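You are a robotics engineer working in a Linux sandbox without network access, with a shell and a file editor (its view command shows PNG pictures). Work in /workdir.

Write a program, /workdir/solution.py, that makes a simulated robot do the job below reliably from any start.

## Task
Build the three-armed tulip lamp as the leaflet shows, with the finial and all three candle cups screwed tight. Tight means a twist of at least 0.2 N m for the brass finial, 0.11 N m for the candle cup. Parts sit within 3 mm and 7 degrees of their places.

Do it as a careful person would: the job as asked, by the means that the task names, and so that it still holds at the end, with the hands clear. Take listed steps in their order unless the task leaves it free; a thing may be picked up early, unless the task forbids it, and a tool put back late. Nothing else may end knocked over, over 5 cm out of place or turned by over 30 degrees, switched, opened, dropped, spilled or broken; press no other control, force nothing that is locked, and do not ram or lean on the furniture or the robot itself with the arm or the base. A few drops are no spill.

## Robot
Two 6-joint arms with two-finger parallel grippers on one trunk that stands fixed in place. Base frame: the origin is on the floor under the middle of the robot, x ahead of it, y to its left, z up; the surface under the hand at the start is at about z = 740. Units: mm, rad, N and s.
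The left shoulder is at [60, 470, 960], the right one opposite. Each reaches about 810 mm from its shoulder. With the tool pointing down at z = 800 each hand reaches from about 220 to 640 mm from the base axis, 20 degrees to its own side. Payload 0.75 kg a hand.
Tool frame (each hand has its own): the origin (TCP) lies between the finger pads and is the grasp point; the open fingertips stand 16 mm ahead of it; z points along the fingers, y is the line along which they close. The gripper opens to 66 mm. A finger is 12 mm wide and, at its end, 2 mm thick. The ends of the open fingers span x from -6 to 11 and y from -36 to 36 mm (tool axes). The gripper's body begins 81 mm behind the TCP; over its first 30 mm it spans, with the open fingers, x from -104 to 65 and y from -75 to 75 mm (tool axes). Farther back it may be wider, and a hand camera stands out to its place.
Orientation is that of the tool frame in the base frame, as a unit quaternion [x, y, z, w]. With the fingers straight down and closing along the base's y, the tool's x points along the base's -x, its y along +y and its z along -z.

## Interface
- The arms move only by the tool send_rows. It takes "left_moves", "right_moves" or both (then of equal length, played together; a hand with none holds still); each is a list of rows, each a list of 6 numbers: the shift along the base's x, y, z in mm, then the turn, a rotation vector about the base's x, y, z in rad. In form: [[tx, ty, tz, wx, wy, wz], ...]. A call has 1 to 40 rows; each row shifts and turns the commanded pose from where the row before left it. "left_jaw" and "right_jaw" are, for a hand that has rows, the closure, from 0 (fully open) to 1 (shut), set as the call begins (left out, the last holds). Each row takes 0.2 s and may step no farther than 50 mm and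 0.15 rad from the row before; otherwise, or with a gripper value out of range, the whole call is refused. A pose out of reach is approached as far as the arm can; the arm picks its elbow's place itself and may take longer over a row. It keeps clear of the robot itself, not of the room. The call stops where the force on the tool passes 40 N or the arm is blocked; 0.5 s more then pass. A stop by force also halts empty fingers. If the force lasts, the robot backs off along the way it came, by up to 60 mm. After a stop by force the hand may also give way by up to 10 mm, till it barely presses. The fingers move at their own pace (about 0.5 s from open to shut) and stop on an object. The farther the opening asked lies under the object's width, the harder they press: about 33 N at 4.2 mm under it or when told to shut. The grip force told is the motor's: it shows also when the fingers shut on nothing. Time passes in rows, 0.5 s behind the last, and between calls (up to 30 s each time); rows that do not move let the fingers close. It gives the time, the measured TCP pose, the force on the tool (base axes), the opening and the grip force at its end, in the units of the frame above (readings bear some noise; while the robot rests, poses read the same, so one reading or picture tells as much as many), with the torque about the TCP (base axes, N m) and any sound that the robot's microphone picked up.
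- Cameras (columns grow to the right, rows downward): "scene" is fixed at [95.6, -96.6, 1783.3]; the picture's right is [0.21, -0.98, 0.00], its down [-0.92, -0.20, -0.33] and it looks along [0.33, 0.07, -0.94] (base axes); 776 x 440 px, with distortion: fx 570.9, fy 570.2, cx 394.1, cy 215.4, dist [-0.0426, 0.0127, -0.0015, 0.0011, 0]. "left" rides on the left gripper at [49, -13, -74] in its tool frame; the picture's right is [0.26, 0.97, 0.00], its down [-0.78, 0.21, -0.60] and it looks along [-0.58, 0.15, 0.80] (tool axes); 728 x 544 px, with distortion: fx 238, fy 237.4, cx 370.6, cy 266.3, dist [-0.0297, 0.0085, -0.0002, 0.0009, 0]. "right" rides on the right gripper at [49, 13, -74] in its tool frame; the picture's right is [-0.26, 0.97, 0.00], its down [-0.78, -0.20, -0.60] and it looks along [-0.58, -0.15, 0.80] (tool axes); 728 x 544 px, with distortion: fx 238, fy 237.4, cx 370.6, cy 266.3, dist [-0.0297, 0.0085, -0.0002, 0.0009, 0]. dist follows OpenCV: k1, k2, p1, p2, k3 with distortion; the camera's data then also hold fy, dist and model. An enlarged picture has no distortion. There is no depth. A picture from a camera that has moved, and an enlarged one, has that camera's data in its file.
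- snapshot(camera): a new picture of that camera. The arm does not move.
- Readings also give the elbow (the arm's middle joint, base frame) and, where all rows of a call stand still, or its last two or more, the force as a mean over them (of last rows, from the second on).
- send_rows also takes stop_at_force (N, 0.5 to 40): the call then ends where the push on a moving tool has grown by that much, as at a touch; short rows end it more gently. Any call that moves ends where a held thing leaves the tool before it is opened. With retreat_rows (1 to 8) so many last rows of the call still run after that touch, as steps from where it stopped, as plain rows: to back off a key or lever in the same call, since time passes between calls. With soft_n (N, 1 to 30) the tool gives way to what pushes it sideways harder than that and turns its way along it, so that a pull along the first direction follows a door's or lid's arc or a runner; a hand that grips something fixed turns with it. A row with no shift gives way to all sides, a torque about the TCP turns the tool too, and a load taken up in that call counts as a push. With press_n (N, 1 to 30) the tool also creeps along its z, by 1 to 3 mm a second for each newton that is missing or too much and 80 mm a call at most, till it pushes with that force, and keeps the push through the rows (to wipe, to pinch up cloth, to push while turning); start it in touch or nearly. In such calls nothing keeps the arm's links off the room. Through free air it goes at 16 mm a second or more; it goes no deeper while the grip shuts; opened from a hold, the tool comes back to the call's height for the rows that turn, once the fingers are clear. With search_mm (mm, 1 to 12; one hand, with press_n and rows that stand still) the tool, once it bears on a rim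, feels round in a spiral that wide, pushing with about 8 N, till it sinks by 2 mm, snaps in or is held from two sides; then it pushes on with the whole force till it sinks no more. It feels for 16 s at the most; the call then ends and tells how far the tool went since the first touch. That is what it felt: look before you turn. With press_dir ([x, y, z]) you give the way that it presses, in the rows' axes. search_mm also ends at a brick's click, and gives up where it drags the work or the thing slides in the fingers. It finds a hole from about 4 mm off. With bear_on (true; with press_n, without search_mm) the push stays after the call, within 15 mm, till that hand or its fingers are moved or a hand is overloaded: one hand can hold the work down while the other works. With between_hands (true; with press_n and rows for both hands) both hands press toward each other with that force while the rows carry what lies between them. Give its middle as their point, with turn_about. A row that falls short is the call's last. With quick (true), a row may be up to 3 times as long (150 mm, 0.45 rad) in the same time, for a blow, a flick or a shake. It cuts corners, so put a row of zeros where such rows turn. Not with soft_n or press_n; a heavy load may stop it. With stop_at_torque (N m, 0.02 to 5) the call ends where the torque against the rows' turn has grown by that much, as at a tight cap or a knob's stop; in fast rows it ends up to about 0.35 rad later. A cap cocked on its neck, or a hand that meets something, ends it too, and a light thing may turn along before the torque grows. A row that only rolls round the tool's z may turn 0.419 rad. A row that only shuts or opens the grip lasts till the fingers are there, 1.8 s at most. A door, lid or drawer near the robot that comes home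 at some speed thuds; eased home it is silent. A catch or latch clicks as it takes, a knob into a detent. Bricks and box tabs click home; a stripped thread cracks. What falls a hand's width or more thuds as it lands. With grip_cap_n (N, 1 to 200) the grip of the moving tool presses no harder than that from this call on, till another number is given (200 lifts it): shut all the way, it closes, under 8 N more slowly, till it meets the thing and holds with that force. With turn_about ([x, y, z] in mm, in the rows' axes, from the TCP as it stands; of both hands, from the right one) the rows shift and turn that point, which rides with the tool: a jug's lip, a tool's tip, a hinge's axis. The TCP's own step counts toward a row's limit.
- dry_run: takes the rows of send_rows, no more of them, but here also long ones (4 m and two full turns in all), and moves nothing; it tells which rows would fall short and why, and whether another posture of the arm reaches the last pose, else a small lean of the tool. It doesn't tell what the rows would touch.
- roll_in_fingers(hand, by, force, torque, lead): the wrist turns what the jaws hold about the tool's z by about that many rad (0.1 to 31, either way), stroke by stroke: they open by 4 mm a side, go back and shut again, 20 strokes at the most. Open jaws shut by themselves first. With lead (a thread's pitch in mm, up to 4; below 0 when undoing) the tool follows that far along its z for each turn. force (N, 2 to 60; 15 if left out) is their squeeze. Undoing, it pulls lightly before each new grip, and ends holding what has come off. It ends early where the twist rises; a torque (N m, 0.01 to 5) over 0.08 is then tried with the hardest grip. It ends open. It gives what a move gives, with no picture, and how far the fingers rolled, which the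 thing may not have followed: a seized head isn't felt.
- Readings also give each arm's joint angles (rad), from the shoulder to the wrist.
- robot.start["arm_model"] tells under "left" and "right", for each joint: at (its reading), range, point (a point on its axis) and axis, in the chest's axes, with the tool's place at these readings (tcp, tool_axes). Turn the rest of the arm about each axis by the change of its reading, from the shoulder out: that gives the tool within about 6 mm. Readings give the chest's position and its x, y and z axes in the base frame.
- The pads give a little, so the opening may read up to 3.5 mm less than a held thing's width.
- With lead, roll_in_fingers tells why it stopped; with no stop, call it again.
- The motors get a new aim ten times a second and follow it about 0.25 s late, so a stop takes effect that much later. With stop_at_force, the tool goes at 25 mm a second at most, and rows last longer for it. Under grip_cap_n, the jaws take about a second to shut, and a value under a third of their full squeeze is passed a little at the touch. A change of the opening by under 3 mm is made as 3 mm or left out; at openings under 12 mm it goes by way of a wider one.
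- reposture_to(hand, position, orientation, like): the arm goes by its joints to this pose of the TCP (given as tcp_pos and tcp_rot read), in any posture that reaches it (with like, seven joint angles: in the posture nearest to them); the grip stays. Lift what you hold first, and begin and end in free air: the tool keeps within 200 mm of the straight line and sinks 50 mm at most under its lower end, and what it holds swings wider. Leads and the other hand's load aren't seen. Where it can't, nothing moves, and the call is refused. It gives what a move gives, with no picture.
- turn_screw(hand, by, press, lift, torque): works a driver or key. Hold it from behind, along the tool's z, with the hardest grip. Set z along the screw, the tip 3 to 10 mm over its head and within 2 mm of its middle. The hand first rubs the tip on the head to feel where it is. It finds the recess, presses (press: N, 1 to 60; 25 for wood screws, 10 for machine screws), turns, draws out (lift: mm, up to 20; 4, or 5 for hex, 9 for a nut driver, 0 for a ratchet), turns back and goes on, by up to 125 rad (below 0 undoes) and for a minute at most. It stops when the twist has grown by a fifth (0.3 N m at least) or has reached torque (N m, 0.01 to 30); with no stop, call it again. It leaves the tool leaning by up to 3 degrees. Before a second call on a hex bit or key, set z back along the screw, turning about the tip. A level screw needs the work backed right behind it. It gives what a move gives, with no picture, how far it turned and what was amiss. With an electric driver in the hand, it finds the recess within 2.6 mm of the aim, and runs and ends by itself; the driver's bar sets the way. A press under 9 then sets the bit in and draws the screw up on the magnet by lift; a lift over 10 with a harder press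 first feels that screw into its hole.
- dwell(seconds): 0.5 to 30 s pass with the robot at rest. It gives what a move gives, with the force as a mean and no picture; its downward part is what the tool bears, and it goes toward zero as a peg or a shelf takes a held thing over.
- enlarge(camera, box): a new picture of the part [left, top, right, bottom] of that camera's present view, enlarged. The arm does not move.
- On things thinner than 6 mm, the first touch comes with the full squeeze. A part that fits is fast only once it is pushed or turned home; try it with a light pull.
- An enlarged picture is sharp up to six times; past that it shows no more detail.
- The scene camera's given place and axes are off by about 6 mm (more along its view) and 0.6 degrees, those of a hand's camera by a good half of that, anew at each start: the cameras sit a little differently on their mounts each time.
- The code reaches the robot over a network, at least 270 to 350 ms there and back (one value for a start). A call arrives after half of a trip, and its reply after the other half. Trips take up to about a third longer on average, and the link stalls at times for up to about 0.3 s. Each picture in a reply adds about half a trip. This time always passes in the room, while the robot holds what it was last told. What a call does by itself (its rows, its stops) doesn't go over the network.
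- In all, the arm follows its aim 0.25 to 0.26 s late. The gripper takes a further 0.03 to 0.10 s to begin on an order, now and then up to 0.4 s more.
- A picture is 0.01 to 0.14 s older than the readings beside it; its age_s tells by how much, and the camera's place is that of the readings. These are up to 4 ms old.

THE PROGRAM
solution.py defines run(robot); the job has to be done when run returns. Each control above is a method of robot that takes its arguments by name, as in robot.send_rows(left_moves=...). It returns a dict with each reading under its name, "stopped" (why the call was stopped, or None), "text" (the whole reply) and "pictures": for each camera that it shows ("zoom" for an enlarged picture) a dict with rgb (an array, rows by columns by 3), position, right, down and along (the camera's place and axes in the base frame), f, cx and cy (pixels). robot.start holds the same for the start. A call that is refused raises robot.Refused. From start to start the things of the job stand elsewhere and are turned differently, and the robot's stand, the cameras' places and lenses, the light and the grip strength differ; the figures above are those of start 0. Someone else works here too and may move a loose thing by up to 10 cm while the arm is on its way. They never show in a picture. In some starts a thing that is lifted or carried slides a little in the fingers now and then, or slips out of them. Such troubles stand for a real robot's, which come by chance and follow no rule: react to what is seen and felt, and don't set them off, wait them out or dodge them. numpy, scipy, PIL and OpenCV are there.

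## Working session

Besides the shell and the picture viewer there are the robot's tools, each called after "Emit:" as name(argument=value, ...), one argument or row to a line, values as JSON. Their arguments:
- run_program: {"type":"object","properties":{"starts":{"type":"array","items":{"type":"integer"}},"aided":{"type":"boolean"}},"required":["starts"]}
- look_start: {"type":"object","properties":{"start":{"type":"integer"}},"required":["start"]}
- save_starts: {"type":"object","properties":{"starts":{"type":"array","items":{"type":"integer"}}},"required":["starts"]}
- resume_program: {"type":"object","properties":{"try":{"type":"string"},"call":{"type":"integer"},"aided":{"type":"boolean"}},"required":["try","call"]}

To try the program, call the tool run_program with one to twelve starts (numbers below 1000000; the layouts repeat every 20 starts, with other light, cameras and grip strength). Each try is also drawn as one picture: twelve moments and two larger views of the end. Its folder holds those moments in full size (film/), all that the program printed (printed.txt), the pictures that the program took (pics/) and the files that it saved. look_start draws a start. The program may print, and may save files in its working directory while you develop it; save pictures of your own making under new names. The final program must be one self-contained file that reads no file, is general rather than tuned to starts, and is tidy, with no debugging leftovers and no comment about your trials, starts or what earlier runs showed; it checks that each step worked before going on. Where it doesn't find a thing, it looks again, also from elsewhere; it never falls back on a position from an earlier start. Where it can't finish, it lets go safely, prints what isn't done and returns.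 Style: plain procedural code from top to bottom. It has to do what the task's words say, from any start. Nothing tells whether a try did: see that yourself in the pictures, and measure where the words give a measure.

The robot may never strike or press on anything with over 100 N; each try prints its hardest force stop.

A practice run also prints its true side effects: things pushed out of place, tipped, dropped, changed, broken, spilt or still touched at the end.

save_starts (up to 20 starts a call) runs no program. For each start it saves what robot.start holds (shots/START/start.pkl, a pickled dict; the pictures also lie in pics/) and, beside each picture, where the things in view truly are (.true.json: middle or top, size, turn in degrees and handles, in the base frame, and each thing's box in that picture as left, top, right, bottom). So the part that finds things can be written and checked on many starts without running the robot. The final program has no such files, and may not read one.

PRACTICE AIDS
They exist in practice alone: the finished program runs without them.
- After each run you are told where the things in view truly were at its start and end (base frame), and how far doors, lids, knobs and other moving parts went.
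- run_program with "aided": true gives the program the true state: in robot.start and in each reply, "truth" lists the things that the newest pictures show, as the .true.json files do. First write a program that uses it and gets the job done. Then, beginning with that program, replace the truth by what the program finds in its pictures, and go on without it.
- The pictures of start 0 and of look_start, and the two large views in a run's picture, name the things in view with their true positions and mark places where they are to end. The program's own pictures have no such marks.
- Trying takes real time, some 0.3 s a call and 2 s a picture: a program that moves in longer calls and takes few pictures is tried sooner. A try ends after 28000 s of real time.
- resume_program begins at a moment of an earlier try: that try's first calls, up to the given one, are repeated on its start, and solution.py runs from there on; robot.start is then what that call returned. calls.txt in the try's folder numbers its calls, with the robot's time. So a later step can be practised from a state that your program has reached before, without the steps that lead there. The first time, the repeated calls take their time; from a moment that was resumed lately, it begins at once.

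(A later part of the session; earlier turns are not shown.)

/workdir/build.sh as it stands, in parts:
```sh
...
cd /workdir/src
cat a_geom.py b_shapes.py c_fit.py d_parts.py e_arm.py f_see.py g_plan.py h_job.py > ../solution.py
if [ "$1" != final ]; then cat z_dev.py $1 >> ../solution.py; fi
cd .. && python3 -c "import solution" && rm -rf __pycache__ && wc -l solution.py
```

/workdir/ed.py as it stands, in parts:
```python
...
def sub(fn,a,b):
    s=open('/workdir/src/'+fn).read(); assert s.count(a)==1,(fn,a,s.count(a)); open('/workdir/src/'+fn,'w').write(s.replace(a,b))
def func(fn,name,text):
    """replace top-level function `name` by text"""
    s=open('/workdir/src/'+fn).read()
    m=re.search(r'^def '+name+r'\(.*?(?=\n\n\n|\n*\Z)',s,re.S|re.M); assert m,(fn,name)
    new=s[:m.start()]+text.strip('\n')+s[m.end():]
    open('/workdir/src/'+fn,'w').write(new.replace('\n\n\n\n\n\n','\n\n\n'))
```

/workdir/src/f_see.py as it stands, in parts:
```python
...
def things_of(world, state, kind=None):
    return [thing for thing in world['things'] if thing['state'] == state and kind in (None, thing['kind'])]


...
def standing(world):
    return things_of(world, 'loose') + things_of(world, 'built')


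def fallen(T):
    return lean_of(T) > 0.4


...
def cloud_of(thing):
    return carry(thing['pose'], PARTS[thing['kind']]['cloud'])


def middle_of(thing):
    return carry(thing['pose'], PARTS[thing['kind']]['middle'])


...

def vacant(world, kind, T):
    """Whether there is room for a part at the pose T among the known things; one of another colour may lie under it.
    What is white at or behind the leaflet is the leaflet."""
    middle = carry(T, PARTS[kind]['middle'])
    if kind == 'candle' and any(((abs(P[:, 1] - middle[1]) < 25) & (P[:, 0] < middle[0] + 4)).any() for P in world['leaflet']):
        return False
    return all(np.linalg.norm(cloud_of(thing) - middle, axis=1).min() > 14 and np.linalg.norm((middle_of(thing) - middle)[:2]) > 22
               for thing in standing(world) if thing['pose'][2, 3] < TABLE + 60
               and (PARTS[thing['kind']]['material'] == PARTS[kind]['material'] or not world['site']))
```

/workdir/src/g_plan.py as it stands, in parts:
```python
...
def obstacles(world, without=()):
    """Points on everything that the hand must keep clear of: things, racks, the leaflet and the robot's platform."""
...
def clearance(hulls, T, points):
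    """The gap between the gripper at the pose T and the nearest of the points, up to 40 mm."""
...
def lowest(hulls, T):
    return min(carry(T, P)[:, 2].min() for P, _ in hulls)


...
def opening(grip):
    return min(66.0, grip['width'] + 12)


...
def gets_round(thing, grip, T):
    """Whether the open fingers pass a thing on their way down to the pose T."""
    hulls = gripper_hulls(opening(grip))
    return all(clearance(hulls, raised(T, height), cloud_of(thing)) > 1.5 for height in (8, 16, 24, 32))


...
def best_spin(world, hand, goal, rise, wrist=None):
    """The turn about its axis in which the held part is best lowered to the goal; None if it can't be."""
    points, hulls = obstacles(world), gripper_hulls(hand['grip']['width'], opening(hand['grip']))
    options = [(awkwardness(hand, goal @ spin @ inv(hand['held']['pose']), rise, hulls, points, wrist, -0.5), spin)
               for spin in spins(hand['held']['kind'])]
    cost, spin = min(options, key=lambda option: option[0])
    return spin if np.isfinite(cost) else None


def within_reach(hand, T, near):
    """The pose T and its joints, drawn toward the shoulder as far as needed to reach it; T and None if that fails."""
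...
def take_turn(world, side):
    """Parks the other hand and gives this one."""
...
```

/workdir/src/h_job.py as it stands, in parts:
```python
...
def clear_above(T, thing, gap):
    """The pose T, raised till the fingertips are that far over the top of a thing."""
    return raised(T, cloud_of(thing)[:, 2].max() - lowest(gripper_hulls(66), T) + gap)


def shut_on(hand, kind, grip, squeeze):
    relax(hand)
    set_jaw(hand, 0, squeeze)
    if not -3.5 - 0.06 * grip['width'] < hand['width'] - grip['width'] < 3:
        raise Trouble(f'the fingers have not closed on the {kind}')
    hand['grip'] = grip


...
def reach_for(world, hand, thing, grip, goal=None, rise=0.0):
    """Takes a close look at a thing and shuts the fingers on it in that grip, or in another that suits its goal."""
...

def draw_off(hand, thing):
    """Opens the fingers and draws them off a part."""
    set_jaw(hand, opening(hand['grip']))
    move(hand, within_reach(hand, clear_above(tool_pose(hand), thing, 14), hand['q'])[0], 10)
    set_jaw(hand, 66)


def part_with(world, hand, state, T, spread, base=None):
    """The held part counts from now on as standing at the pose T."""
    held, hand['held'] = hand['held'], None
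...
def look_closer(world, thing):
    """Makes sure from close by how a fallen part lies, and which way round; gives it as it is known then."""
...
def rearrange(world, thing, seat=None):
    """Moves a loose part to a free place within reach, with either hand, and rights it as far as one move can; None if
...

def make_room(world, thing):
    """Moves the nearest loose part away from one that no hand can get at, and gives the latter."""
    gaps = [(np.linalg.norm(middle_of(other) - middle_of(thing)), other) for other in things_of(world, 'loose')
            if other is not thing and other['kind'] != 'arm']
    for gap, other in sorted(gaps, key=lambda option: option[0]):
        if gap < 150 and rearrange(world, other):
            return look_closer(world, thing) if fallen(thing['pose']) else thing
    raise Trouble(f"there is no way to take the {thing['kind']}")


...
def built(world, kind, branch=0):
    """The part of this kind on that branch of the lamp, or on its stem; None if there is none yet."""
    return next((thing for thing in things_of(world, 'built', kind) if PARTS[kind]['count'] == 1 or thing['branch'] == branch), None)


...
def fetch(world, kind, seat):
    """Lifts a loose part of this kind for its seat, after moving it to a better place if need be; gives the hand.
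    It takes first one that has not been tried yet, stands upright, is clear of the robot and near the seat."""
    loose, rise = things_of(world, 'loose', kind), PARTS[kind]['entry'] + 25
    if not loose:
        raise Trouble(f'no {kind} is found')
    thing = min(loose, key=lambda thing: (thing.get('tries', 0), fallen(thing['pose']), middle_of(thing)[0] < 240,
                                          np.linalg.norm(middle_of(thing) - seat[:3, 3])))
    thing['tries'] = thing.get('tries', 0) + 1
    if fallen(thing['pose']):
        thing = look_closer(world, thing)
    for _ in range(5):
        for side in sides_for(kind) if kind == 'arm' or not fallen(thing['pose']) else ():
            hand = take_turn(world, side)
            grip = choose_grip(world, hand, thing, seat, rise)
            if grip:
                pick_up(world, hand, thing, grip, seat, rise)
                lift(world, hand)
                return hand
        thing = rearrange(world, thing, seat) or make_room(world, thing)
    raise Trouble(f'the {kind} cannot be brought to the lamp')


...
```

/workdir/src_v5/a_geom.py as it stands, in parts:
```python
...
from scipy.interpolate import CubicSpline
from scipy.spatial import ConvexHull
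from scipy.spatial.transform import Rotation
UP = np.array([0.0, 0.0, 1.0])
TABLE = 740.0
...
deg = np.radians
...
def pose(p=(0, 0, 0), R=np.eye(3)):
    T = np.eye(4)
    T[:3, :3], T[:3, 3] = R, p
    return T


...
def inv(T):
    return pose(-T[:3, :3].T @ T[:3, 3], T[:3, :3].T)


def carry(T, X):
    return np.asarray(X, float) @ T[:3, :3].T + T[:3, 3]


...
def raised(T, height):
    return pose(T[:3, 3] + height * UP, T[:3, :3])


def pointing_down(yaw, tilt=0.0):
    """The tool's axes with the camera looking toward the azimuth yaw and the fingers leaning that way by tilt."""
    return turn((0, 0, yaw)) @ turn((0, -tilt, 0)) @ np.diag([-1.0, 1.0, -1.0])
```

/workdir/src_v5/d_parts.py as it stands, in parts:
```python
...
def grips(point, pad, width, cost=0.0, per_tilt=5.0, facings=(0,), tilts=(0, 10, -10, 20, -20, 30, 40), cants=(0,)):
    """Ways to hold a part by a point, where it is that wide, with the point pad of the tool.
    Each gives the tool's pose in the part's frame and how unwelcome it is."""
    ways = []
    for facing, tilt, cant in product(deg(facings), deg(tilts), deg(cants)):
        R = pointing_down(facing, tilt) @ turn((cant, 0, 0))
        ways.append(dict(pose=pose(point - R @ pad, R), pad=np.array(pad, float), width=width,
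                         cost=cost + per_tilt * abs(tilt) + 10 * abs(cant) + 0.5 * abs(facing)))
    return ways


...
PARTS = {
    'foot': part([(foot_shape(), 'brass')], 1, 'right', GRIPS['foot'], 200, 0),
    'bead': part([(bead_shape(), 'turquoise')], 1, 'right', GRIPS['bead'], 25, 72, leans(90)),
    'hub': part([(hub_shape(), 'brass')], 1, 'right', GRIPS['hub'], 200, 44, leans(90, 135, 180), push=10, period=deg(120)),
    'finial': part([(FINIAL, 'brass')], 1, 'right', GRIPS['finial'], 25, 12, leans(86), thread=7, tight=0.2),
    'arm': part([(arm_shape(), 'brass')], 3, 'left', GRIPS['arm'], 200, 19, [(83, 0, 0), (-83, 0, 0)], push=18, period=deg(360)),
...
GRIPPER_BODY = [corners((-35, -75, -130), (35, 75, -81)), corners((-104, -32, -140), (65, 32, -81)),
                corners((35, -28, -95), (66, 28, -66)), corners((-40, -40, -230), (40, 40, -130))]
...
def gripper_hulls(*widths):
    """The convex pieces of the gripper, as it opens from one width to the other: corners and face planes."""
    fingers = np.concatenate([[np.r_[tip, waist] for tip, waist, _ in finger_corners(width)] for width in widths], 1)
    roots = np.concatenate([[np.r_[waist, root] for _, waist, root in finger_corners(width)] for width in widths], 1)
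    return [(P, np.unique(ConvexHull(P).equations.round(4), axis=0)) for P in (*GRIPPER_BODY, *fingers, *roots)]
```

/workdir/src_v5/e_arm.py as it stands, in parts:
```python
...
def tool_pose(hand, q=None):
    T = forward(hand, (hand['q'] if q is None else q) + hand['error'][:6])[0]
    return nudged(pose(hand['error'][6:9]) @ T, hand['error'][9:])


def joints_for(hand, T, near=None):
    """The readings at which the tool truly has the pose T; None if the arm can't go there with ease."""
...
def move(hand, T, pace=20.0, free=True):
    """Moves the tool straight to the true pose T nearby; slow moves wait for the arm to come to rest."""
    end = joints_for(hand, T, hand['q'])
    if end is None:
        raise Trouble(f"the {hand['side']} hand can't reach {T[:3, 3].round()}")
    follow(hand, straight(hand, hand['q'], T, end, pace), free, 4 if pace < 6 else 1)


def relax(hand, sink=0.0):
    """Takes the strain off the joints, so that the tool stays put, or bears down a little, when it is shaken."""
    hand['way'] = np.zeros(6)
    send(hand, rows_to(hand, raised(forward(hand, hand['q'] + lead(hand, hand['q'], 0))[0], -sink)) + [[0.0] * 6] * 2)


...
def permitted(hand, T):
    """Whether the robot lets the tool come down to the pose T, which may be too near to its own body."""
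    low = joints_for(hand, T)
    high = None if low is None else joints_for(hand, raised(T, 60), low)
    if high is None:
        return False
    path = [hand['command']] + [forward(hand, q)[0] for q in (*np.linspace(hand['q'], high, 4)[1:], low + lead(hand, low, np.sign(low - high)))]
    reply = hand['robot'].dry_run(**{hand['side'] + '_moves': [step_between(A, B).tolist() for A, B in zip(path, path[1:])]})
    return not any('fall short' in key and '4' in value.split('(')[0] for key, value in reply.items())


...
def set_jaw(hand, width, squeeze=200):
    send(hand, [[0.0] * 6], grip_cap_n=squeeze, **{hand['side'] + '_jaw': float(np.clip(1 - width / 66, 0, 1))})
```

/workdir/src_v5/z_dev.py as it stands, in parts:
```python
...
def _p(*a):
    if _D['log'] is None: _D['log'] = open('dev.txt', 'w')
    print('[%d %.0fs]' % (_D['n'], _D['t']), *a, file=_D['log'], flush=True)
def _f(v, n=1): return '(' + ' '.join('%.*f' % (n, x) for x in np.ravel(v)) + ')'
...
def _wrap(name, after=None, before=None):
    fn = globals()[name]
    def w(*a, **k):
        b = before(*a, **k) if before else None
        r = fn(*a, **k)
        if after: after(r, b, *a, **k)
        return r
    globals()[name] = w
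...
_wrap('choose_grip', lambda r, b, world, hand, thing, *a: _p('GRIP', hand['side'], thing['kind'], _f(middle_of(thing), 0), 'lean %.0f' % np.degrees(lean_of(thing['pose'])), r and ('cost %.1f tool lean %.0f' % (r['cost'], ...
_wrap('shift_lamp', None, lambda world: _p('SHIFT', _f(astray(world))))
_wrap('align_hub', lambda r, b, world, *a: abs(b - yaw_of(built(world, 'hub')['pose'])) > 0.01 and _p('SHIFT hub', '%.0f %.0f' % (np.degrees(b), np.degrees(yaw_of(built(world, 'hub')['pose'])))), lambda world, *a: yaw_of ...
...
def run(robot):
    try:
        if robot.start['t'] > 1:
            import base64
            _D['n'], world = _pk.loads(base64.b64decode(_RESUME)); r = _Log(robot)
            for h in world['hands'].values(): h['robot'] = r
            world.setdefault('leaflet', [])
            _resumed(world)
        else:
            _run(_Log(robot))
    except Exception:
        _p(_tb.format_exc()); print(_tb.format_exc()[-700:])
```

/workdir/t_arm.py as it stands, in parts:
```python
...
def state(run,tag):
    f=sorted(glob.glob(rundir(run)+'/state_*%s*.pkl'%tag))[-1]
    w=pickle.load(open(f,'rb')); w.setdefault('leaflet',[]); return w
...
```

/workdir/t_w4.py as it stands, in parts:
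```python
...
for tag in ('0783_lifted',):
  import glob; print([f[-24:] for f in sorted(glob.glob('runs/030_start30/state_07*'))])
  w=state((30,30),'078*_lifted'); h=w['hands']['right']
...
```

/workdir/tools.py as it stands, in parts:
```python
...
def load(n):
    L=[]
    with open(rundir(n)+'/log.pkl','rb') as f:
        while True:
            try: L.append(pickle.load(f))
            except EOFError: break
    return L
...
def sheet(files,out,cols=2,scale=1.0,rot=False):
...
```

```bash
cd /workdir; cat ed.py t_arm.py t_w.py t_re.py mkres.py tools.py; ls runs/030_start39/*.pkl runs/030_start34/*.pkl runs/030_start37/*.pkl runs/030_start30/*.pkl | xargs -n1 | sed 's/runs\/030_//' | tr '\n' ' '
```

```text
import re
def sub(fn,a,b):
    s=open('/workdir/src/'+fn).read(); assert s.count(a)==1,(fn,a,s.count(a)); open('/workdir/src/'+fn,'w').write(s.replace(a,b))
def func(fn,name,text):
    """replace top-level function `name` by text"""
    s=open('/workdir/src/'+fn).read()
    m=re.search(r'^def '+name+r'\(.*?(?=\n\n\n|\n*\Z)',s,re.S|re.M); assert m,(fn,name)
    new=s[:m.start()]+text.strip('\n')+s[m.end():]
    open('/workdir/src/'+fn,'w').write(new.replace('\n\n\n\n\n\n','\n\n\n'))
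from rp import *
def state(run,tag):
    f=sorted(glob.glob(rundir(run)+'/state_*%s*.pkl'%tag))[-1]
    w=pickle.load(open(f,'rb')); w.setdefault('leaflet',[]); return w
def tilt_of(way): 
    R=way['pose'][:3,:3]; return int(round(np.degrees(np.arctan2(-R[1,2],-R[2,2])))), int(np.sign(R[0,1]))
ways=[w for w in PARTS['arm']['grips'] if w['cost']>=25 and abs(w['pose'][0,1])>0.9 and abs(tilt_of(w)[0])<=65]
if __name__=='__main__':
  for run in [(26,3),(26,19),(26,18)]:
    w=state(run,'done_finial'); print(run)
    arms=sorted(things_of(w,'loose','arm'),key=lambda t:-t['pose'][0,3])
    for k in (0,2):
      a=arms[k]; a['state']='rack'
      pts=obstacles(w)
      for side in ('left','right'):
        h=w['hands'][side]
        for flip in (0,np.pi):
            g=a['pose']@upright(0,0,0,flip)
            ok=[(tilt_of(y),round(c,1)) for y in ways if np.isfinite(c:=awkwardness(h,g@y['pose'],45,gripper_hulls(y['width'],opening(y)),pts))]
            if ok: print('  rack',g[:2,3].round(),side,round(flip),' '.join('%d/%d:%.0f'%(*t,c) for t,c in ok))
      a['state']='loose'
    pts=obstacles(w)
    for b in range(3):
      for side in ('left','right'):
        h=w['hands'][side]; g=seat_of(w,'arm',b)
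        ok=[(tilt_of(y),round(c,1)) for y in ways if np.isfinite(c:=awkwardness(h,g@y['pose'],45,gripper_hulls(y['width'],opening(y)),pts))]
        print('  seat',round(np.degrees(yaw_of(g))),side,' '.join('%d/%d:%.0f'%(*t,c) for t,c in ok))
from t_arm import *
def why(hand,T,rise,hulls,points):
    if T[2, 2] > -0.4 or abs(T[2, 1]) > 0.4: return 'dir'
    if np.linalg.norm(carry(T, (0, 0, -200)) - hand['points'][1]) > 625: return 'far'
    tips, body = lowest(hulls, T) - TABLE, lowest(hulls[:len(GRIPPER_BODY)], T) - TABLE
    if tips < -1.5: return 'tips%.0f'%tips
    if body < 4: return 'body%.0f'%body
    gap = min(body, *(clearance(hulls, raised(T, h), points) for h in np.linspace(0, rise, 4)))
    if gap<=1.5: return 'gap%.1f'%gap
    low=joints_for(hand,T)
    if low is None: return 'ik'
    high=joints_for(hand, raised(T, rise), low)
    if high is None: return 'ikhigh'
    return '%.1f gap %.1f'%(awkwardness(hand,T,rise,hulls,points),gap), low.round(2), high.round(2)
if __name__=='__main__':
 for run,tag,b in (((29,24),'0604_lifted',1),((29,26),'0430_lifted',None)):
  w=state(run,tag); h=w['hands']['left']; print(h['limits'][5], h['error'][:6].round(3))
  for k in range(3):
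    if built(w,'arm',k): continue
    T=seat_of(w,'arm',k)@inv(h['held']['pose'])
    print(k,np.degrees(yaw_of(seat_of(w,'arm',k))).round(),why(h,T,40,gripper_hulls(h['grip']['width'],opening(h['grip'])),obstacles(w)))
from t_arm import *
import rp,time
rp.permitted=lambda h,T:True
rp.set_jaw=lambda h,w,s=0: h.update(width=w)
rp.park=lambda w,h:None
class Done(Exception): pass
def pick_up(w,hand,thing,grip,goal,rise): raise Done(hand,grip,goal)
rp.pick_up=pick_up
def plan(w,thing,seat,out):
    for step in range(4):
        for side in sides_for(thing['kind']) if thing['kind']=='arm' or not fallen(thing['pose']) else ():
            if choose_grip(w,w['hands'][side],thing,seat,PARTS[thing['kind']]['entry']+25): out.append('seat:'+side); return True
        try: rearrange(w,thing,seat); out.append('NONE'); return False
        except Done as d:
            hand,grip,goal=d.args; thing['pose']=goal; out.append('%s->%s/%.0f'%(hand['side'][0],middle_of(thing)[:2].round(),np.degrees(lean_of(goal))))
    return False
if __name__=='__main__':
  import sys
  kind,tag=sys.argv[1:3]; rng=np.random.default_rng(int(sys.argv[3])); ok=0; n=0
  for run in [(26,3),(26,19),(26,18),(26,13)]:
    for k in range(int(sys.argv[4])):
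        w=state(run,tag)
        t=things_of(w,'loose',kind)[0]
        if in_rack(t): t['state']='rack'
        else: forget(w,t)
        b=[b for kk,b in open_places(w) if kk==kind]; b=b[rng.integers(len(b))]
        start=middle_of(t)[:2]; end=seat_of(w,kind,b)[:2,3]
        while True:
            xy=start+rng.random()*(end-start)+rng.normal(0,60,2)
            T=upright(*xy,0,rng.random()*6.28)@resting(kind,PARTS[kind]['falls'][rng.integers(len(PARTS[kind]['falls']))])
            P=carry(T,PARTS[kind]['cloud']); O=obstacles(w); O=O[O[:,2]<790]
            if xy[0]>200 and np.linalg.norm(P[::5,None]-O[None],axis=2).min()>4 and np.linalg.norm(xy-w['site'][:2])>75: break
        th=enter(w,kind,'loose',T,np.zeros(6)); out=[]; t0=time.time()
        r=plan(w,th,seat_of(w,kind,b),out); ok+=r; n+=1
        print(run[1],xy.round(),'yaw %.0f lean %.0f'%(np.degrees(np.arctan2(T[1,2],T[0,2])),np.degrees(lean_of(T))),'seat %.0f'%np.degrees(yaw_of(seat_of(w,kind,b))),r,*out,'%.0fs'%(time.time()-t0))
  print(ok,n)
# usage: mkres.py RUN START TAG [extra.py]  -> builds solution.py with the state embedded; prints the call number
import sys,glob,pickle,base64,os
from tools import rundir
d=rundir((int(sys.argv[1]),int(sys.argv[2])))
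f=sorted(glob.glob(d+'/state_*%s*.pkl'%sys.argv[3]))[-1]
n=int(os.path.basename(f).split('_')[1])
open('src/resume_state.py','w').write('\n_TAG = %r'%os.path.basename(f)[:-4]+'\n_RESUME = %r\n'%base64.b64encode(pickle.dumps((n,pickle.load(open(f,'rb'))))).decode()+(open('src/'+sys.argv[4]).read() if len(sys.argv)>4 else ''))
os.system('./build.sh resume_state.py')
print(f,n); os.system('grep -n "" %s/calls.txt | sed -n "%d,%dp" | cut -c1-120'%(d,n-1,n+2))
import pickle,glob,numpy as np,cv2,json,os
from scipy.spatial.transform import Rotation as Rot
np.set_printoptions(suppress=True,linewidth=220,precision=3)
def rundir(n):
    return glob.glob('/workdir/runs/%03d_*'%n)[0]
def load(n):
    L=[]
    with open(rundir(n)+'/log.pkl','rb') as f:
        while True:
            try: L.append(pickle.load(f))
            except EOFError: break
    return L
def fk(m,q):
    R=np.eye(3);p=np.zeros(3)
    for i in range(7):
        a=np.array(m['axis'][i]);
        if not a.any(): continue
        a=a/np.linalg.norm(a)
        Ri=Rot.from_rotvec(a*(q[i]-m['at'][i])).as_matrix(); c=np.array(m['point'][i])
        p=p+R@(c-Ri@c); R=R@Ri
    return R@np.array(m['tcp'])+p+[0,0,960], R@np.array(m['tool_axes']).T
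J6=[0,1,3,4,5,6]
class Kin:
    def __init__(s,m):
        s.at=np.array(m['at'])[J6]; s.pt=np.array(m['point'])[J6]+[0,0,960]; a=np.array(m['axis'])[J6]; s.ax=a/np.linalg.norm(a,axis=1)[:,None]
        s.tcp=np.array(m['tcp'])+[0,0,960]; s.R0=Rot.from_matrix(np.array(m['tool_axes']).T).as_matrix()
    def fk(s,q):
        R=np.eye(3);p=np.zeros(3);A=[];C=[]
        for i in range(6):
            A.append(R@s.ax[i]);C.append(R@s.pt[i]+p)
            Ri=cv2.Rodrigues(s.ax[i]*(q[i]-s.at[i]))[0]
            p=p+R@(s.pt[i]-Ri@s.pt[i]);R=R@Ri
        P=R@s.tcp+p;A=np.array(A);C=np.array(C)
        return P,R@s.R0,np.vstack([np.cross(A,P-C).T,A.T])
    def ik(s,P,R,q):
        q=np.array(q,float)
        for it in range(30):
            p,r,J=s.fk(q)
            e=np.r_[P-p,Rot.from_matrix(R@r.T).as_rotvec()]
            dq=np.linalg.solve(J,e); q+=dq*min(1,0.3/max(1e-9,abs(dq).max()))
            if abs(dq).max()<1e-7: break
        return q
def plot(series,fn,w=1300,h=150):
    """series: list of panels; each panel a list of (x,y) or y arrays"""
    cols=[(200,0,0),(0,0,220),(0,150,0),(0,140,200),(160,0,160),(90,90,90)]
    out=[]
    for pn in series:
        im=np.full((h,w,3),255,np.uint8)
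        pn=[(np.arange(len(s)),np.asarray(s,float)) if not isinstance(s,tuple) else (np.asarray(s[0],float),np.asarray(s[1],float)) for s in pn]
        xs=np.concatenate([s[0] for s in pn]);ys=np.concatenate([s[1] for s in pn])
        x0,x1,y0,y1=np.nanmin(xs),np.nanmax(xs),np.nanmin(ys),np.nanmax(ys)+1e-9
        X=lambda x:(60+(x-x0)/(x1-x0+1e-9)*(w-70)).astype(int);Y=lambda y:(h-12-(y-y0)/(y1-y0)*(h-24)).astype(int)
        for v in np.linspace(y0,y1,5):
            yy=int(Y(np.array(v)));cv2.line(im,(60,yy),(w,yy),(220,220,220));cv2.putText(im,'%.3g'%v,(0,yy+4),0,0.4,(0,0,0))
        for v in np.linspace(x0,x1,11):
            xx=int(X(np.array(v)));cv2.line(im,(xx,0),(xx,h),(220,220,220));cv2.putText(im,'%.4g'%v,(xx-10,h-1),0,0.35,(0,0,0))
        for s,c in zip(pn,cols):
            ok=np.isfinite(s[1]);pts=np.c_[X(s[0][ok]),Y(s[1][ok])].astype(np.int32)
            cv2.polylines(im,[pts],False,c,1)
            for p in pts: cv2.circle(im,tuple(map(int,p)),1,c,-1)
        out.append(im)
    cv2.imwrite(fn,np.vstack(out))
def sheet(files,out,cols=2,scale=1.0,rot=False):
    ims=[cv2.imread(f) if isinstance(f,str) else f for f in files]
    if rot: ims=[np.ascontiguousarray(i[::-1,::-1]) for i in ims]
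    if scale!=1: ims=[cv2.resize(i,None,fx=scale,fy=scale,interpolation=cv2.INTER_AREA if scale<1 else cv2.INTER_CUBIC) for i in ims]
    h=max(i.shape[0] for i in ims);w=max(i.shape[1] for i in ims)
    rows=(len(ims)+cols-1)//cols
    S=np.zeros((rows*h,cols*w,3),np.uint8)
    for k,(i,f) in enumerate(zip(ims,files)):
        i=i.copy()
        if isinstance(f,str): cv2.putText(i,os.path.basename(f)[:-4],(3,14),0,0.5,(0,255,255),1)
        S[k//cols*h:k//cols*h+i.shape[0],k%cols*w:k%cols*w+i.shape[1]]=i
    cv2.imwrite(out,S)
def pics(n,pat='*'): return sorted(glob.glob(rundir(n)+'/pics/'+pat+'.png'))
def rundir(n):
    if isinstance(n,str): return '/workdir/runs/'+n
    if isinstance(n,tuple): return glob.glob('/workdir/runs/%03d_*start%d'%n)[0]
    return sorted(glob.glob('/workdir/runs/%03d_*'%n))[0]
start30/fits.pkl start30/log.pkl start30/state_0116_survey.pkl start30/state_0147_done_foot.pkl start30/state_0168_lifted_bead.pkl start30/state_0192_in_bead0.pkl start30/state_0198_done_bead0.pkl start30/state_0219_lifted_hub.pkl start30/state_0240_in_hub0.pkl start30/state_0247_done_hub0.pkl start30/state_0268_lifted_finial.pkl start30/state_0282_in_finial0.pkl start30/state_0396_done_finial0.pkl start30/state_0419_lifted_arm.pkl start30/state_0419_recover1.pkl start30/state_0424_recover2.pkl start30/state_0476_lifted_arm.pkl start30/state_0478_recover3.pkl start30/state_0511_lifted_arm.pkl start30/state_0535_in_arm1.pkl start30/state_0541_done_arm1.pkl start30/state_0562_lifted_arm.pkl start30/state_0582_in_arm2.pkl start30/state_0588_done_arm2.pkl start30/state_0625_lifted_arm.pkl start30/state_0735_lifted_arm.pkl start30/state_0783_lifted_arm.pkl start30/state_0783_recover1.pkl start30/state_0794_recover2.pkl start30/state_0868_lifted_arm.pkl start30/state_0887_in_arm0.pkl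 start30/state_0896_recover3.pkl start30/state_0957_recover4.pkl start30/state_1027_recover5.pkl start30/state_1095_recover6.pkl start34/fits.pkl start34/log.pkl start34/state_0061_survey.pkl start34/state_0089_done_foot.pkl start34/state_0110_lifted_bead.pkl start34/state_0139_in_bead0.pkl start34/state_0146_done_bead0.pkl start34/state_0171_lifted_hub.pkl start34/state_0197_in_hub0.pkl start34/state_0204_done_hub0.pkl start34/state_0226_lifted_finial.pkl start34/state_0240_in_finial0.pkl start34/state_0356_done_finial0.pkl start34/state_0383_lifted_arm.pkl start34/state_0399_in_arm1.pkl start34/state_0406_done_arm1.pkl start34/state_0431_lifted_arm.pkl start34/state_0450_in_arm2.pkl start34/state_0456_done_arm2.pkl start34/state_0477_lifted_arm.pkl start34/state_0480_recover1.pkl start34/state_0769_recover2.pkl start34/state_1051_recover3.pkl start34/state_1338_recover4.pkl start34/state_1621_recover5.pkl start34/state_1908_recover6.pkl start37/fits.pkl start37/log.pkl start37/state_0099_survey.pkl start37/state_0129_done_foot.pkl start37/state_0150_lifted_bead.pkl start37/state_0180_in_bead0.pkl start37/state_0187_done_bead0.pkl start37/state_0193_recover1.pkl start37/state_0224_lifted_hub.pkl start37/state_0249_in_hub0.pkl start37/state_0256_done_hub0.pkl start37/state_0283_lifted_finial.pkl start37/state_0297_in_finial0.pkl start37/state_0418_done_finial0.pkl start37/state_0446_lifted_arm.pkl start37/state_0449_recover1.pkl start37/state_0537_lifted_arm.pkl start37/state_0578_in_arm1.pkl start37/state_0585_done_arm1.pkl start37/state_0606_lifted_arm.pkl start37/state_0621_in_arm2.pkl start37/state_0627_done_arm2.pkl start37/state_0627_recover1.pkl start37/state_0691_recover2.pkl start37/state_0756_recover3.pkl start37/state_0820_recover4.pkl start37/state_0885_recover5.pkl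 start37/state_0948_recover6.pkl start39/fits.pkl start39/log.pkl start39/state_0053_survey.pkl start39/state_0084_done_foot.pkl start39/state_0109_lifted_bead.pkl start39/state_0134_in_bead0.pkl start39/state_0140_done_bead0.pkl start39/state_0162_lifted_hub.pkl start39/state_0164_recover1.pkl start39/state_0194_lifted_hub.pkl start39/state_0215_in_hub0.pkl start39/state_0221_done_hub0.pkl start39/state_0242_lifted_finial.pkl start39/state_0246_recover1.pkl start39/state_0262_recover2.pkl start39/state_0275_recover3.pkl start39/state_0305_recover4.pkl start39/state_0318_recover5.pkl start39/state_0348_recover6.pkl 
```

```bash
cd /workdir; cat > e_tmp.py <<'EOF'
from ed import *
sub('e_arm.py', "high = None if low is None else joints_for(hand, raised(T, 60), low)\n    if high is None:\n        return False\n    path",
    "high = None if low is None else within_reach(hand, raised(T, 60), low)[1]\n    if high is None:\n        return False\n    path")
func('g_plan.py', 'awkwardness', '''
def awkwardness(hand, T, rise, hulls, points, wrist=None, spare=1.0):
    """How unwelcome it is to bring the tool down by rise to the pose T; infinite if that can't be done.
    A plan keeps something to spare on every limit, which may be used up when it is carried out."""
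    if T[2, 2] > -0.27 - 0.13 * spare or abs(T[2, 1]) > 0.55 - 0.15 * spare or np.linalg.norm(carry(T, (0, 0, -200)) - hand['points'][1]) > 625:
        return np.inf
    tips, body = lowest(hulls, T) - TABLE, lowest(hulls[:len(GRIPPER_BODY)], T) - TABLE
    if tips < -3 + 1.5 * spare or body < 4:
        return np.inf
    gap = min(body, *(clearance(hulls, raised(T, h), points) for h in np.linspace(0, rise, 4)))
    low = joints_for(hand, T) if gap > 2 * spare - 0.5 else None
    high = None if low is None else joints_for(hand, raised(T, rise), low)
    if high is None or max(abs(low[5]), abs(high[5])) > hand['limits'][5, 1] - 0.05 - 0.08 * spare:
        return np.inf
    stretch = max(0.95 - min(low[2], high[2]), 0)
    strain = max(abs(low[5]) - 2.5, 8 * (abs(low[5]) - 2.76), 0) + max(low[4] - 2.0, 0) + max(0.7 - high[4], 0) + max(1.2 - tips, 0)
    return 40 / (gap + 2) + 20 * stretch ** 2 + 4 * strain + 0.5 * abs(low[3]) + (0.1 * abs(low[5]) if wrist is None else abs(low[5] - wrist))
''')
sub('g_plan.py', "rise, hulls, points, wrist, -0.5), spin)", "rise, hulls, points, wrist, spare=0), spin)")
func('h_job.py', 'draw_off', '''
def draw_off(hand, thing):
    """Opens the fingers and draws them off a part: upward, but first backward if they would catch on it."""
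    set_jaw(hand, opening(hand['grip']))
    if not gets_round(thing, hand['grip'], tool_pose(hand)):
        move(hand, within_reach(hand, tool_pose(hand) @ pose((0, 0, -26)), hand['q'])[0], 6, free=False)
    move(hand, within_reach(hand, clear_above(tool_pose(hand), thing, 14), hand['q'])[0], 10)
    set_jaw(hand, 66)
''')
sub('f_see.py', "(P[:, 0] < middle[0] + 4)", "(P[:, 0] < middle[0] - 6)")
EOF
python3 e_tmp.py; ./build.sh; cat rp.py | head -40; grep -E "TROUBLE|DROP|TRUTH|FOUND|GRIP" runs/030_start39/dev.txt | tail -22 | cut -c1-150
```

```text
2271 solution.py
# offline replay of fits
from tools import *
from dev import loadpic
import sys,functools
exec(''.join(open('/workdir/src/'+n+'.py').read() for n in ('a_geom','b_shapes','c_fit','d_parts','e_arm','f_see','g_plan','h_job')))
@functools.lru_cache(None)
def fits(run):
    L={}
    with open(rundir(run)+'/fits.pkl','rb') as f:
        while True:
            try: e=pickle.load(f);e['run']=run;L[e['no']]=e
            except EOFError: break
    return L
@functools.lru_cache(None)
def names(run): return sorted([os.path.basename(f)[:-4] for f in pics(run) if not os.path.basename(f).startswith('000_')],key=lambda n:int(n.split('_')[0]))
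def viewof(e): return view_of(loadpic(e['run'],names(e['run'])[e['index']-1]),e['gains'])
def othersof(e): return scenery(*e['scene'])
def refit(e,v=None,doubt=None):
    p=PARTS[e['kind']];return best_fit(v or viewof(e),p['items'],p['middle'],e['expected'],e['doubt'] if doubt is None else doubt,othersof(e))
def fmt(v): return '('+' '.join('%.2f'%x for x in v[:3])+')('+' '.join('%.0f'%(x*1000) for x in v[3:])+')'
def over(view,items,T,others,label='',size=440,pad=20):
    im=np.clip(view['image'][...,::-1],0,255).astype(np.uint8)
    d=drawn(view,items,T,others)
    if not d: return cv2.resize(im,(size,size*3//4))
    uv=np.vstack([project(view,carry(T,X)) for _,X,_,_ in d])
    lo=np.maximum(uv.min(0)-pad,0).astype(int);hi=np.minimum(uv.max(0)+pad,view['size']).astype(int)
    k=size/(hi-lo).max();im=cv2.resize(im[lo[1]:hi[1],lo[0]:hi[0]],None,fx=k,fy=k,interpolation=cv2.INTER_CUBIC)
    for m,X,N,outer in d:
        uv=project(view,carry(T,X));o,s=edges_across(view,m,uv,unit((N@T[:3,:3].T)[:,:2]),outer,3)
        for p,g in zip(uv,(s*np.exp(-0.5*(o/1.2)**2)).max(1)):
            cv2.circle(im,tuple(int(x) for x in np.rint(((p-lo+0.5)*k-0.5)*16)),15,(255,0,0) if g>0.2 else (0,0,255),-1,cv2.LINE_AA,4)
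    out=np.zeros((size,size,3),np.uint8);im=im[::-1,::-1][:size,:size];out[:im.shape[0],:im.shape[1]]=im
    cv2.putText(out,label,(2,13),0,0.45,(0,255,255),1);return out
def showfits(run,nos,out='v/a.png',cols=5,scale=0.9):
    fs=[glob.glob(rundir(run)+'/fits/%04d_*'%n) for n in nos]
    sheet([cv2.imread(f[0]) for f in fs if f],out,cols,scale)
[348 872s] GRIP left finial (196 -143 754) lean 81 None cpu 0.3
[348 872s] GRIP left finial (196 -143 754) lean 81 None cpu 0.3
[348 872s] GRIP left finial (196 -143 754) lean 81 None cpu 0.3
[348 872s] TROUBLE there is no way to take the finial
[358 902s] FOUND finial (196 -144 753) lean 81 axis (0.46 0.88 0.16)
[361 919s] GRIP right finial (196 -144 753) lean 81 None cpu 0.5
[361 919s] GRIP right finial (196 -144 753) lean 81 None cpu 0.5
[361 919s] GRIP right finial (196 -144 753) lean 81 None cpu 0.5
[361 919s] GRIP right finial (196 -144 753) lean 81 None cpu 0.5
[361 919s] GRIP left finial (196 -144 753) lean 81 None cpu 0.4
[361 919s] GRIP left finial (196 -144 753) lean 81 None cpu 0.3
[361 919s] GRIP left finial (196 -144 753) lean 81 None cpu 0.3
[361 919s] GRIP left finial (196 -144 753) lean 81 None cpu 0.4
[361 919s] GRIP right finial (196 -144 753) lean 81 None cpu 0.6
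[361 919s] GRIP right finial (196 -144 753) lean 81 None cpu 0.5
[361 919s] GRIP right finial (196 -144 753) lean 81 None cpu 0.5
[361 919s] GRIP right finial (196 -144 753) lean 81 None cpu 0.5
[361 919s] GRIP left finial (196 -144 753) lean 81 None cpu 0.4
[361 919s] GRIP left finial (196 -144 753) lean 81 None cpu 0.3
[361 919s] GRIP left finial (196 -144 753) lean 81 None cpu 0.3
[361 919s] GRIP left finial (196 -144 753) lean 81 None cpu 0.3
[361 919s] TROUBLE there is no way to take the finial
```

```bash
cd /workdir; grep -E "TROUBLE|DROP|TRUTH|FOUND|PUT" runs/030_start34/dev.txt | tail -12 | cut -c1-150; echo; grep -E "TROUBLE|DROP|TRUTH|FOUND|PUT" runs/030_start37/dev.txt | tail -22 | cut -c1-150
```

```text
[786 1244s] FOUND arm (224 37 748) lean 96 axis (-0.56 0.82 -0.11)
[1051 1260s] TROUBLE there is no way to take the arm
[1068 1446s] FOUND arm (224 36 748) lean 96 axis (-0.56 0.82 -0.11)
[1072 1459s] FOUND arm (224 37 748) lean 96 axis (-0.56 0.82 -0.11)
[1338 1476s] TROUBLE there is no way to take the arm
[1355 1659s] FOUND arm (224 37 748) lean 96 axis (-0.56 0.82 -0.10)
[1621 1675s] TROUBLE there is no way to take the arm
[1637 1855s] FOUND arm (224 36 748) lean 96 axis (-0.56 0.82 -0.11)
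[1641 1866s] FOUND arm (223 37 748) lean 96 axis (-0.56 0.82 -0.10)
[1908 1883s] TROUBLE there is no way to take the arm
[1925 2063s] FOUND arm (223 37 748) lean 96 axis (-0.56 0.82 -0.10)
[2195 2078s] TROUBLE there is no way to take the arm

[574 1410s]       TRUTH lamp arm (255 -106 860) yaw -108.0 tilt 2
[575 1412s]       TRUTH lamp arm (255 -107 857) yaw -108.0 tilt 0
[579 1418s]       TRUTH lamp arm (255 -107 854) yaw -109.0 tilt 1
[603 1469s]       TRUTH lamp arm (370 165 790) yaw -90.0 tilt 0
[604 1471s]       TRUTH lamp arm (369 166 801) yaw -90.0 tilt 0
[605 1473s]       TRUTH lamp arm (369 166 813) yaw -90.0 tilt 0
[607 1483s]       TRUTH lamp arm (332 -37 914) yaw 10.0 tilt 0
[611 1489s]       TRUTH lamp arm (333 -40 899) yaw 11.0 tilt 1
[612 1491s]       TRUTH lamp arm (333 -39 892) yaw 12.0 tilt 0
[613 1494s]       TRUTH lamp arm (331 -38 882) yaw 11.0 tilt 0
[614 1496s]       TRUTH lamp arm (332 -39 876) yaw 11.0 tilt 0
[615 1498s]       TRUTH lamp arm (332 -39 871) yaw 11.0 tilt 0
[616 1500s]       TRUTH lamp arm (332 -39 865) yaw 11.0 tilt 0
[617 1502s]       TRUTH lamp arm (332 -39 861) yaw 11.0 tilt 0
[618 1504s]       TRUTH lamp arm (332 -39 855) yaw 11.0 tilt 0
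[627 1516s] TROUBLE no arm is found
[691 1837s] TROUBLE no arm is found
[756 2152s] TROUBLE no arm is found
[820 2465s] TROUBLE no arm is found
[885 2781s] TROUBLE no arm is found
[948 3091s] TROUBLE no arm is found
[1012 3404s] TROUBLE no arm is found
```

```bash
cd /workdir; grep -c dry runs/030_start34/dev.txt; grep dry runs/030_start34/dev.txt | tail -280 | cut -d']' -f2 | cut -c1-100 | sort | uniq -c | sort -rn | head -5; python3 - <<'EOF'
from tools import *
L=load((30,34))
n=0
for e in L:
    if e[1]=='dry_run' and e[0]>1930:
        r=e[3]
        if any('fall short' in k for k in r):
            print(r['text'][:420]); n+=1
            if n>1: break
EOF
```

```text
1632
    280     dry every row  
```

```bash
cd /workdir; ls runs/030_start34/film | tail -3; python3 - <<'EOF'
from tools import *
import glob
sheet([sorted(glob.glob('runs/030_start%d/film/*'%s))[-1] for s in (34,39,37)],'v/a.png',3,0.8)
EOF
```

```text
09_1504s.png
10_1861s.png
11_2228s.png
```

View /workdir/v/a.png

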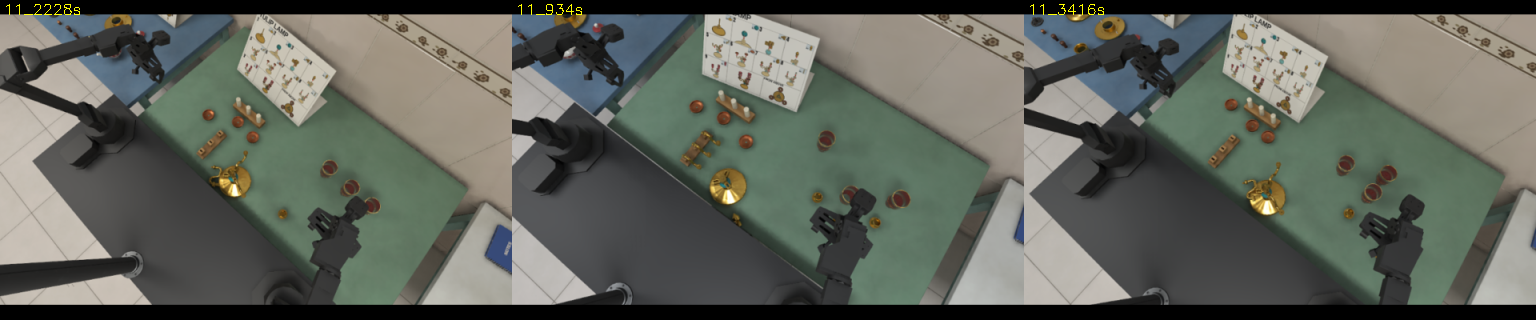

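```bash
cd /workdir; cat > e_tmp.py <<'EOF'
from ed import *
func('h_job.py', 'make_room', '''
def any_grips(thing):
    """Poses in which the open fingers stand astride a fallen thing, however it lies, each after its cost and with its grip."""
    cloud, middle = cloud_of(thing), middle_of(thing)
    for at, yaw, tilt in product([middle, *cloud[::len(cloud) // 7]], deg(np.arange(0, 360, 20)), deg([0, 25, -25, 50, -50])):
        T = pose(at, pointing_down(yaw, tilt)) @ pose((-3.5, 0, -9))
        T = raised(T, max(TABLE + 2, middle[2] - 8) - lowest(gripper_hulls(66), T))
        X = carry(inv(T), cloud)
        X = X[(abs(X[:, 0] - 3.5) < 9) & (abs(X[:, 1]) < 33) & (X[:, 2] < 15)]
        if len(X) > 8 and np.ptp(X[:, 0]) > 13 and X[:, 2].min() < 8 and np.ptp(X[:, 1]) < 58:
            grip = dict(width=4 * np.ceil(np.ptp(X[:, 1]) / 4), pad=np.array([3.5, 0, 9]))
            yield 0.1 * (np.linalg.norm(at - middle) + grip['width']), T @ pose((0, (X[:, 1].min() + X[:, 1].max()) / 2, 0)), grip


def way_out(hand, T, hulls, cloud, points):
    """The shift over the table that gives most room to the cloud of a thing which is gripped at the pose T, and that room."""
    low, best = points[points[:, 2] < cloud[:, 2].max() + 8], (0, None)
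    for angle in deg(np.arange(0, 360, 20)):
        for shift in np.outer(np.arange(15, 130, 15), (np.cos(angle), np.sin(angle), 0)):
            room = cKDTree(cloud + shift).query(low)[0].min()
            if room < min(cKDTree(cloud).query(low)[0].min(), 4) or cloud[:, 0].min() + shift[0] < 190 and shift[0] < 0 \\
                    or np.isinf(awkwardness(hand, pose(shift) @ T, 40, hulls, points, spare=0.5)):
                break
            best = max(best, (min(room, 70) + 0.2 * min(T[0, 3] + shift[0] - 300, 0), shift), key=lambda option: option[0])
    return best


def drag(world, thing):
    """Drags a fallen part that can't be picked up as it lies into the open, and gives it as it lies then; None if it can't."""
    points, options = obstacles(world, [thing]), []
    for (cost, T, grip), hand in product(any_grips(thing), world['hands'].values()):
        hulls = gripper_hulls(opening(grip))
        if gets_round(thing, grip, T):
            options.append((cost + awkwardness(hand, T, 60, hulls, points), T, grip, hand))
    for cost, T, grip, hand in sorted(options, key=lambda option: option[0])[:12]:
        room, shift = way_out(hand, T, gripper_hulls(opening(grip)), cloud_of(thing), points) if np.isfinite(cost) else (0, None)
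        if shift is not None and permitted(take_turn(world, hand['side']), T):
            grip['pose'] = inv(thing['pose']) @ T
            return thing, grip, shift, hand
    return None
''')
sub('a_geom.py', 'import ConvexHull', 'import ConvexHull, cKDTree')
EOF
cp src/h_job.py /tmp/h_job_before_drag.py; python3 e_tmp.py; cat > t_drag.py <<'EOF'
from t_arm import *
import rp,time
rp.permitted=lambda h,T:True
rp.park=lambda w,h:None
for run,tag,kind in (((30,39),'recover2','finial'),((30,34),'recover2','arm')):
    w=state(run,tag); t=things_of(w,'loose',kind)[0]; t0=time.time()
    print(middle_of(t).round(), built(w,'foot')['pose'][:2,3].round(), len(list(any_grips(t))))
    r=drag(w,t)
    if r:
        _,grip,shift,hand=r; T=t['pose']@grip['pose']
        print(hand['side'],grip['width'],T[:3,3].round(),T[:3,2].round(2),shift.round(),time.time()-t0)
    else: print(None,time.time()-t0)
EOF
python3 t_drag.py
```

```text
[ 196. -143.  754.] [271. -42.] 578
right 48.0 [ 202. -146.  761.] [-0.4   0.14 -0.91] [ 92. -77.   0.] 6.927028179168701
[224.  36. 748.] [264. -37.] 508
left 24.0 [248.  73. 758.] [-0.  0. -1.] [57. 48.  0.] 6.900510311126709
```

```bash
cd /workdir; cp /tmp/h_job_before_drag.py src/h_job.py; cat > e_tmp.py <<'EOF'
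from ed import *
sub('h_job.py', '''def make_room(world, thing):''', '''def any_grips(thing):
    """Ways for the open fingers to stand astride a fallen thing, however it lies."""
    cloud, middle, pad = cloud_of(thing), middle_of(thing), np.array([3.5, 0, 9])
    for at, yaw, tilt in product([middle, *cloud[::len(cloud) // 7]], deg(np.arange(0, 360, 20)), deg([0, 25, -25, 50, -50])):
        T = pose(at, pointing_down(yaw, tilt)) @ pose(-pad)
        T = raised(T, max(TABLE + 2, middle[2] - 8) - lowest(gripper_hulls(66), T))
        X = carry(inv(T), cloud)
        x, y, z = X[(abs(X[:, 0] - pad[0]) < 9) & (abs(X[:, 1]) < 33) & (X[:, 2] < 15)].T
        if len(x) > 8 and np.ptp(x) > 13 and np.ptp(y) < 58 and z.min() < 8:
            yield dict(pose=inv(thing['pose']) @ T @ pose((0, (y.min() + y.max()) / 2, 0)), pad=pad, width=4 * np.ceil(np.ptp(y) / 4),
                       least=4, cost=0.1 * (np.linalg.norm(at - middle) + np.ptp(y)))


def way_out(hand, thing, grip, points):
    """The shift over the table that gives a thing in this grip the most room; None if it can't be shifted."""
    cloud, best = cloud_of(thing), (0, None)
    low = cKDTree(points[points[:, 2] < cloud[:, 2].max() + 8])
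    for angle in deg(np.arange(0, 360, 20)):
        for shift in np.outer(np.arange(15, 130, 15), (np.cos(angle), np.sin(angle), 0)):
            room, T = low.query(cloud + shift)[0].min(), pose(shift) @ thing['pose'] @ grip['pose']
            if room < min(low.query(cloud)[0].min(), 4) or np.isinf(awkwardness(hand, T, 40, gripper_hulls(opening(grip)), points, spare=0.5)):
                break
            best = max(best, (min(room, 70) - 0.2 * max(300 - T[0, 3], T[0, 3] - 450, 0), shift), key=lambda option: option[0])
    return best[1]


def drag(world, thing):
    """Drags a fallen part that can't be picked up as it lies into the open, and gives it as it lies then; None if it can't."""
    points = obstacles(world, [thing])
    options = [(grip['cost'] + awkwardness(hand, thing['pose'] @ grip['pose'], 60, gripper_hulls(opening(grip)), points), hand, grip)
               for grip in any_grips(thing) if gets_round(thing, grip, thing['pose'] @ grip['pose']) for hand in world['hands'].values()]
    for cost, hand, grip in sorted(options, key=lambda option: option[0])[:12]:
        shift = way_out(hand, thing, grip, points) if np.isfinite(cost) else None
        if shift is not None and permitted(take_turn(world, hand['side']), thing['pose'] @ grip['pose']):
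            reach_for(world, hand, thing, grip)
            move(hand, pose(shift + 2 * UP) @ tool_pose(hand), 5, free=False)
            relax(hand)
            thing['pose'] = pose(shift) @ thing['pose']
            draw_off(hand, thing)
            return look_closer(world, thing)
    return None


def make_room(world, thing):''')
sub('h_job.py', "thing = rearrange(world, thing, seat) or make_room(world, thing)", "thing = rearrange(world, thing, seat) or fallen(thing['pose']) and drag(world, thing) or make_room(world, thing)")
sub('h_job.py', "if not -3.5 - 0.06 * grip['width'] < hand['width'] - grip['width'] < 3:", "if not grip['least'] < hand['width'] < grip['width'] + 3:")
sub('d_parts.py', "pad=np.array(pad, float), width=width,\n", "pad=np.array(pad, float), width=width, least=0.94 * width - 3.5,\n")
func('f_see.py', 'vacant', '''
def vacant(world, kind, T):
    """Whether there is room for a part at the pose T among the known things. One of another colour may lie under it,
    and so may the skirt of the foot. What is white at or behind the leaflet is the leaflet."""
    middle = carry(T, PARTS[kind]['middle'])
    if kind == 'candle' and any(((abs(P[:, 1] - middle[1]) < 25) & (P[:, 0] < middle[0] - 6)).any() for P in world['leaflet']):
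        return False
    for thing in standing(world):
        if thing['pose'][2, 3] < TABLE + 60 and (PARTS[thing['kind']]['material'] == PARTS[kind]['material'] or not world['site']):
            apart = np.linalg.norm((middle_of(thing) - middle)[:2])
            on_skirt = thing['state'] == 'built' and kind == 'arm' and apart > 35
            if apart < 22 or np.linalg.norm(cloud_of(thing) - middle, axis=1).min() < 14 and not on_skirt:
                return False
    return True
''')
sub('z_dev.py', "_wrap('shift_lamp'", "_wrap('way_out', lambda r, b, hand, thing, grip, *a: _p('SHIFT drag', hand['side'], grip['width'], _f((thing['pose'] @ grip['pose'])[:3, 2:].T), r))\n_wrap('shift_lamp'")
sub('z_dev.py', "            world.setdefault('leaflet', [])\n", "            world.setdefault('leaflet', [])\n            for h in world['hands'].values():\n                if h['grip']: h['grip'].setdefault('least', 0.94 * h['grip']['width'] - 3.5)\n")
EOF
python3 e_tmp.py; cat > src/x8.py <<'EOF'

_open_places = open_places
def open_places(world):
    places = _open_places(world)
    return places if not places or places[0][0] != UNTIL else []
EOF
(echo; echo "UNTIL='arm'"; cat src/x8.py) > src/x9.py; python3 mkres.py 30 39 recover1 x9.py; grep -E "TRUTH lamp arm" runs/030_start37/dev.txt | sed -n 1,12p
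```

```text
2331 solution.py
245:245 522.9 s send_rows
246:246 524.6 s send_rows
247:247 527.0 s send_rows
248:248 528.5 s send_rows
/workdir/runs/030_start39/state_0246_recover1.pkl 246
[1 6s]       TRUTH lamp arm (315 165 782) yaw -90.0 tilt 1
[1 6s]       TRUTH lamp arm (370 165 782) yaw -90.0 tilt 1
[444 953s]       TRUTH lamp arm (260 164 794) yaw -91.0 tilt 1
[445 954s]       TRUTH lamp arm (260 164 807) yaw -91.0 tilt 2
[448 960s]       TRUTH lamp arm (251 99 892) yaw -95.0 tilt 2
[449 962s]       TRUTH lamp arm (257 13 756) yaw 54.0 tilt 109
[450 963s]       TRUTH lamp arm (258 13 756) yaw 53.0 tilt 101
[535 1328s]       TRUTH lamp arm (316 164 791) yaw -90.0 tilt 2
[536 1330s]       TRUTH lamp arm (315 163 804) yaw -90.0 tilt 3
[539 1340s]       TRUTH lamp arm (232 -99 894) yaw -108.0 tilt 1
[542 1345s]       TRUTH lamp arm (254 -105 896) yaw -109.0 tilt 1
[543 1347s]       TRUTH lamp arm (255 -105 890) yaw -108.0 tilt 1
```

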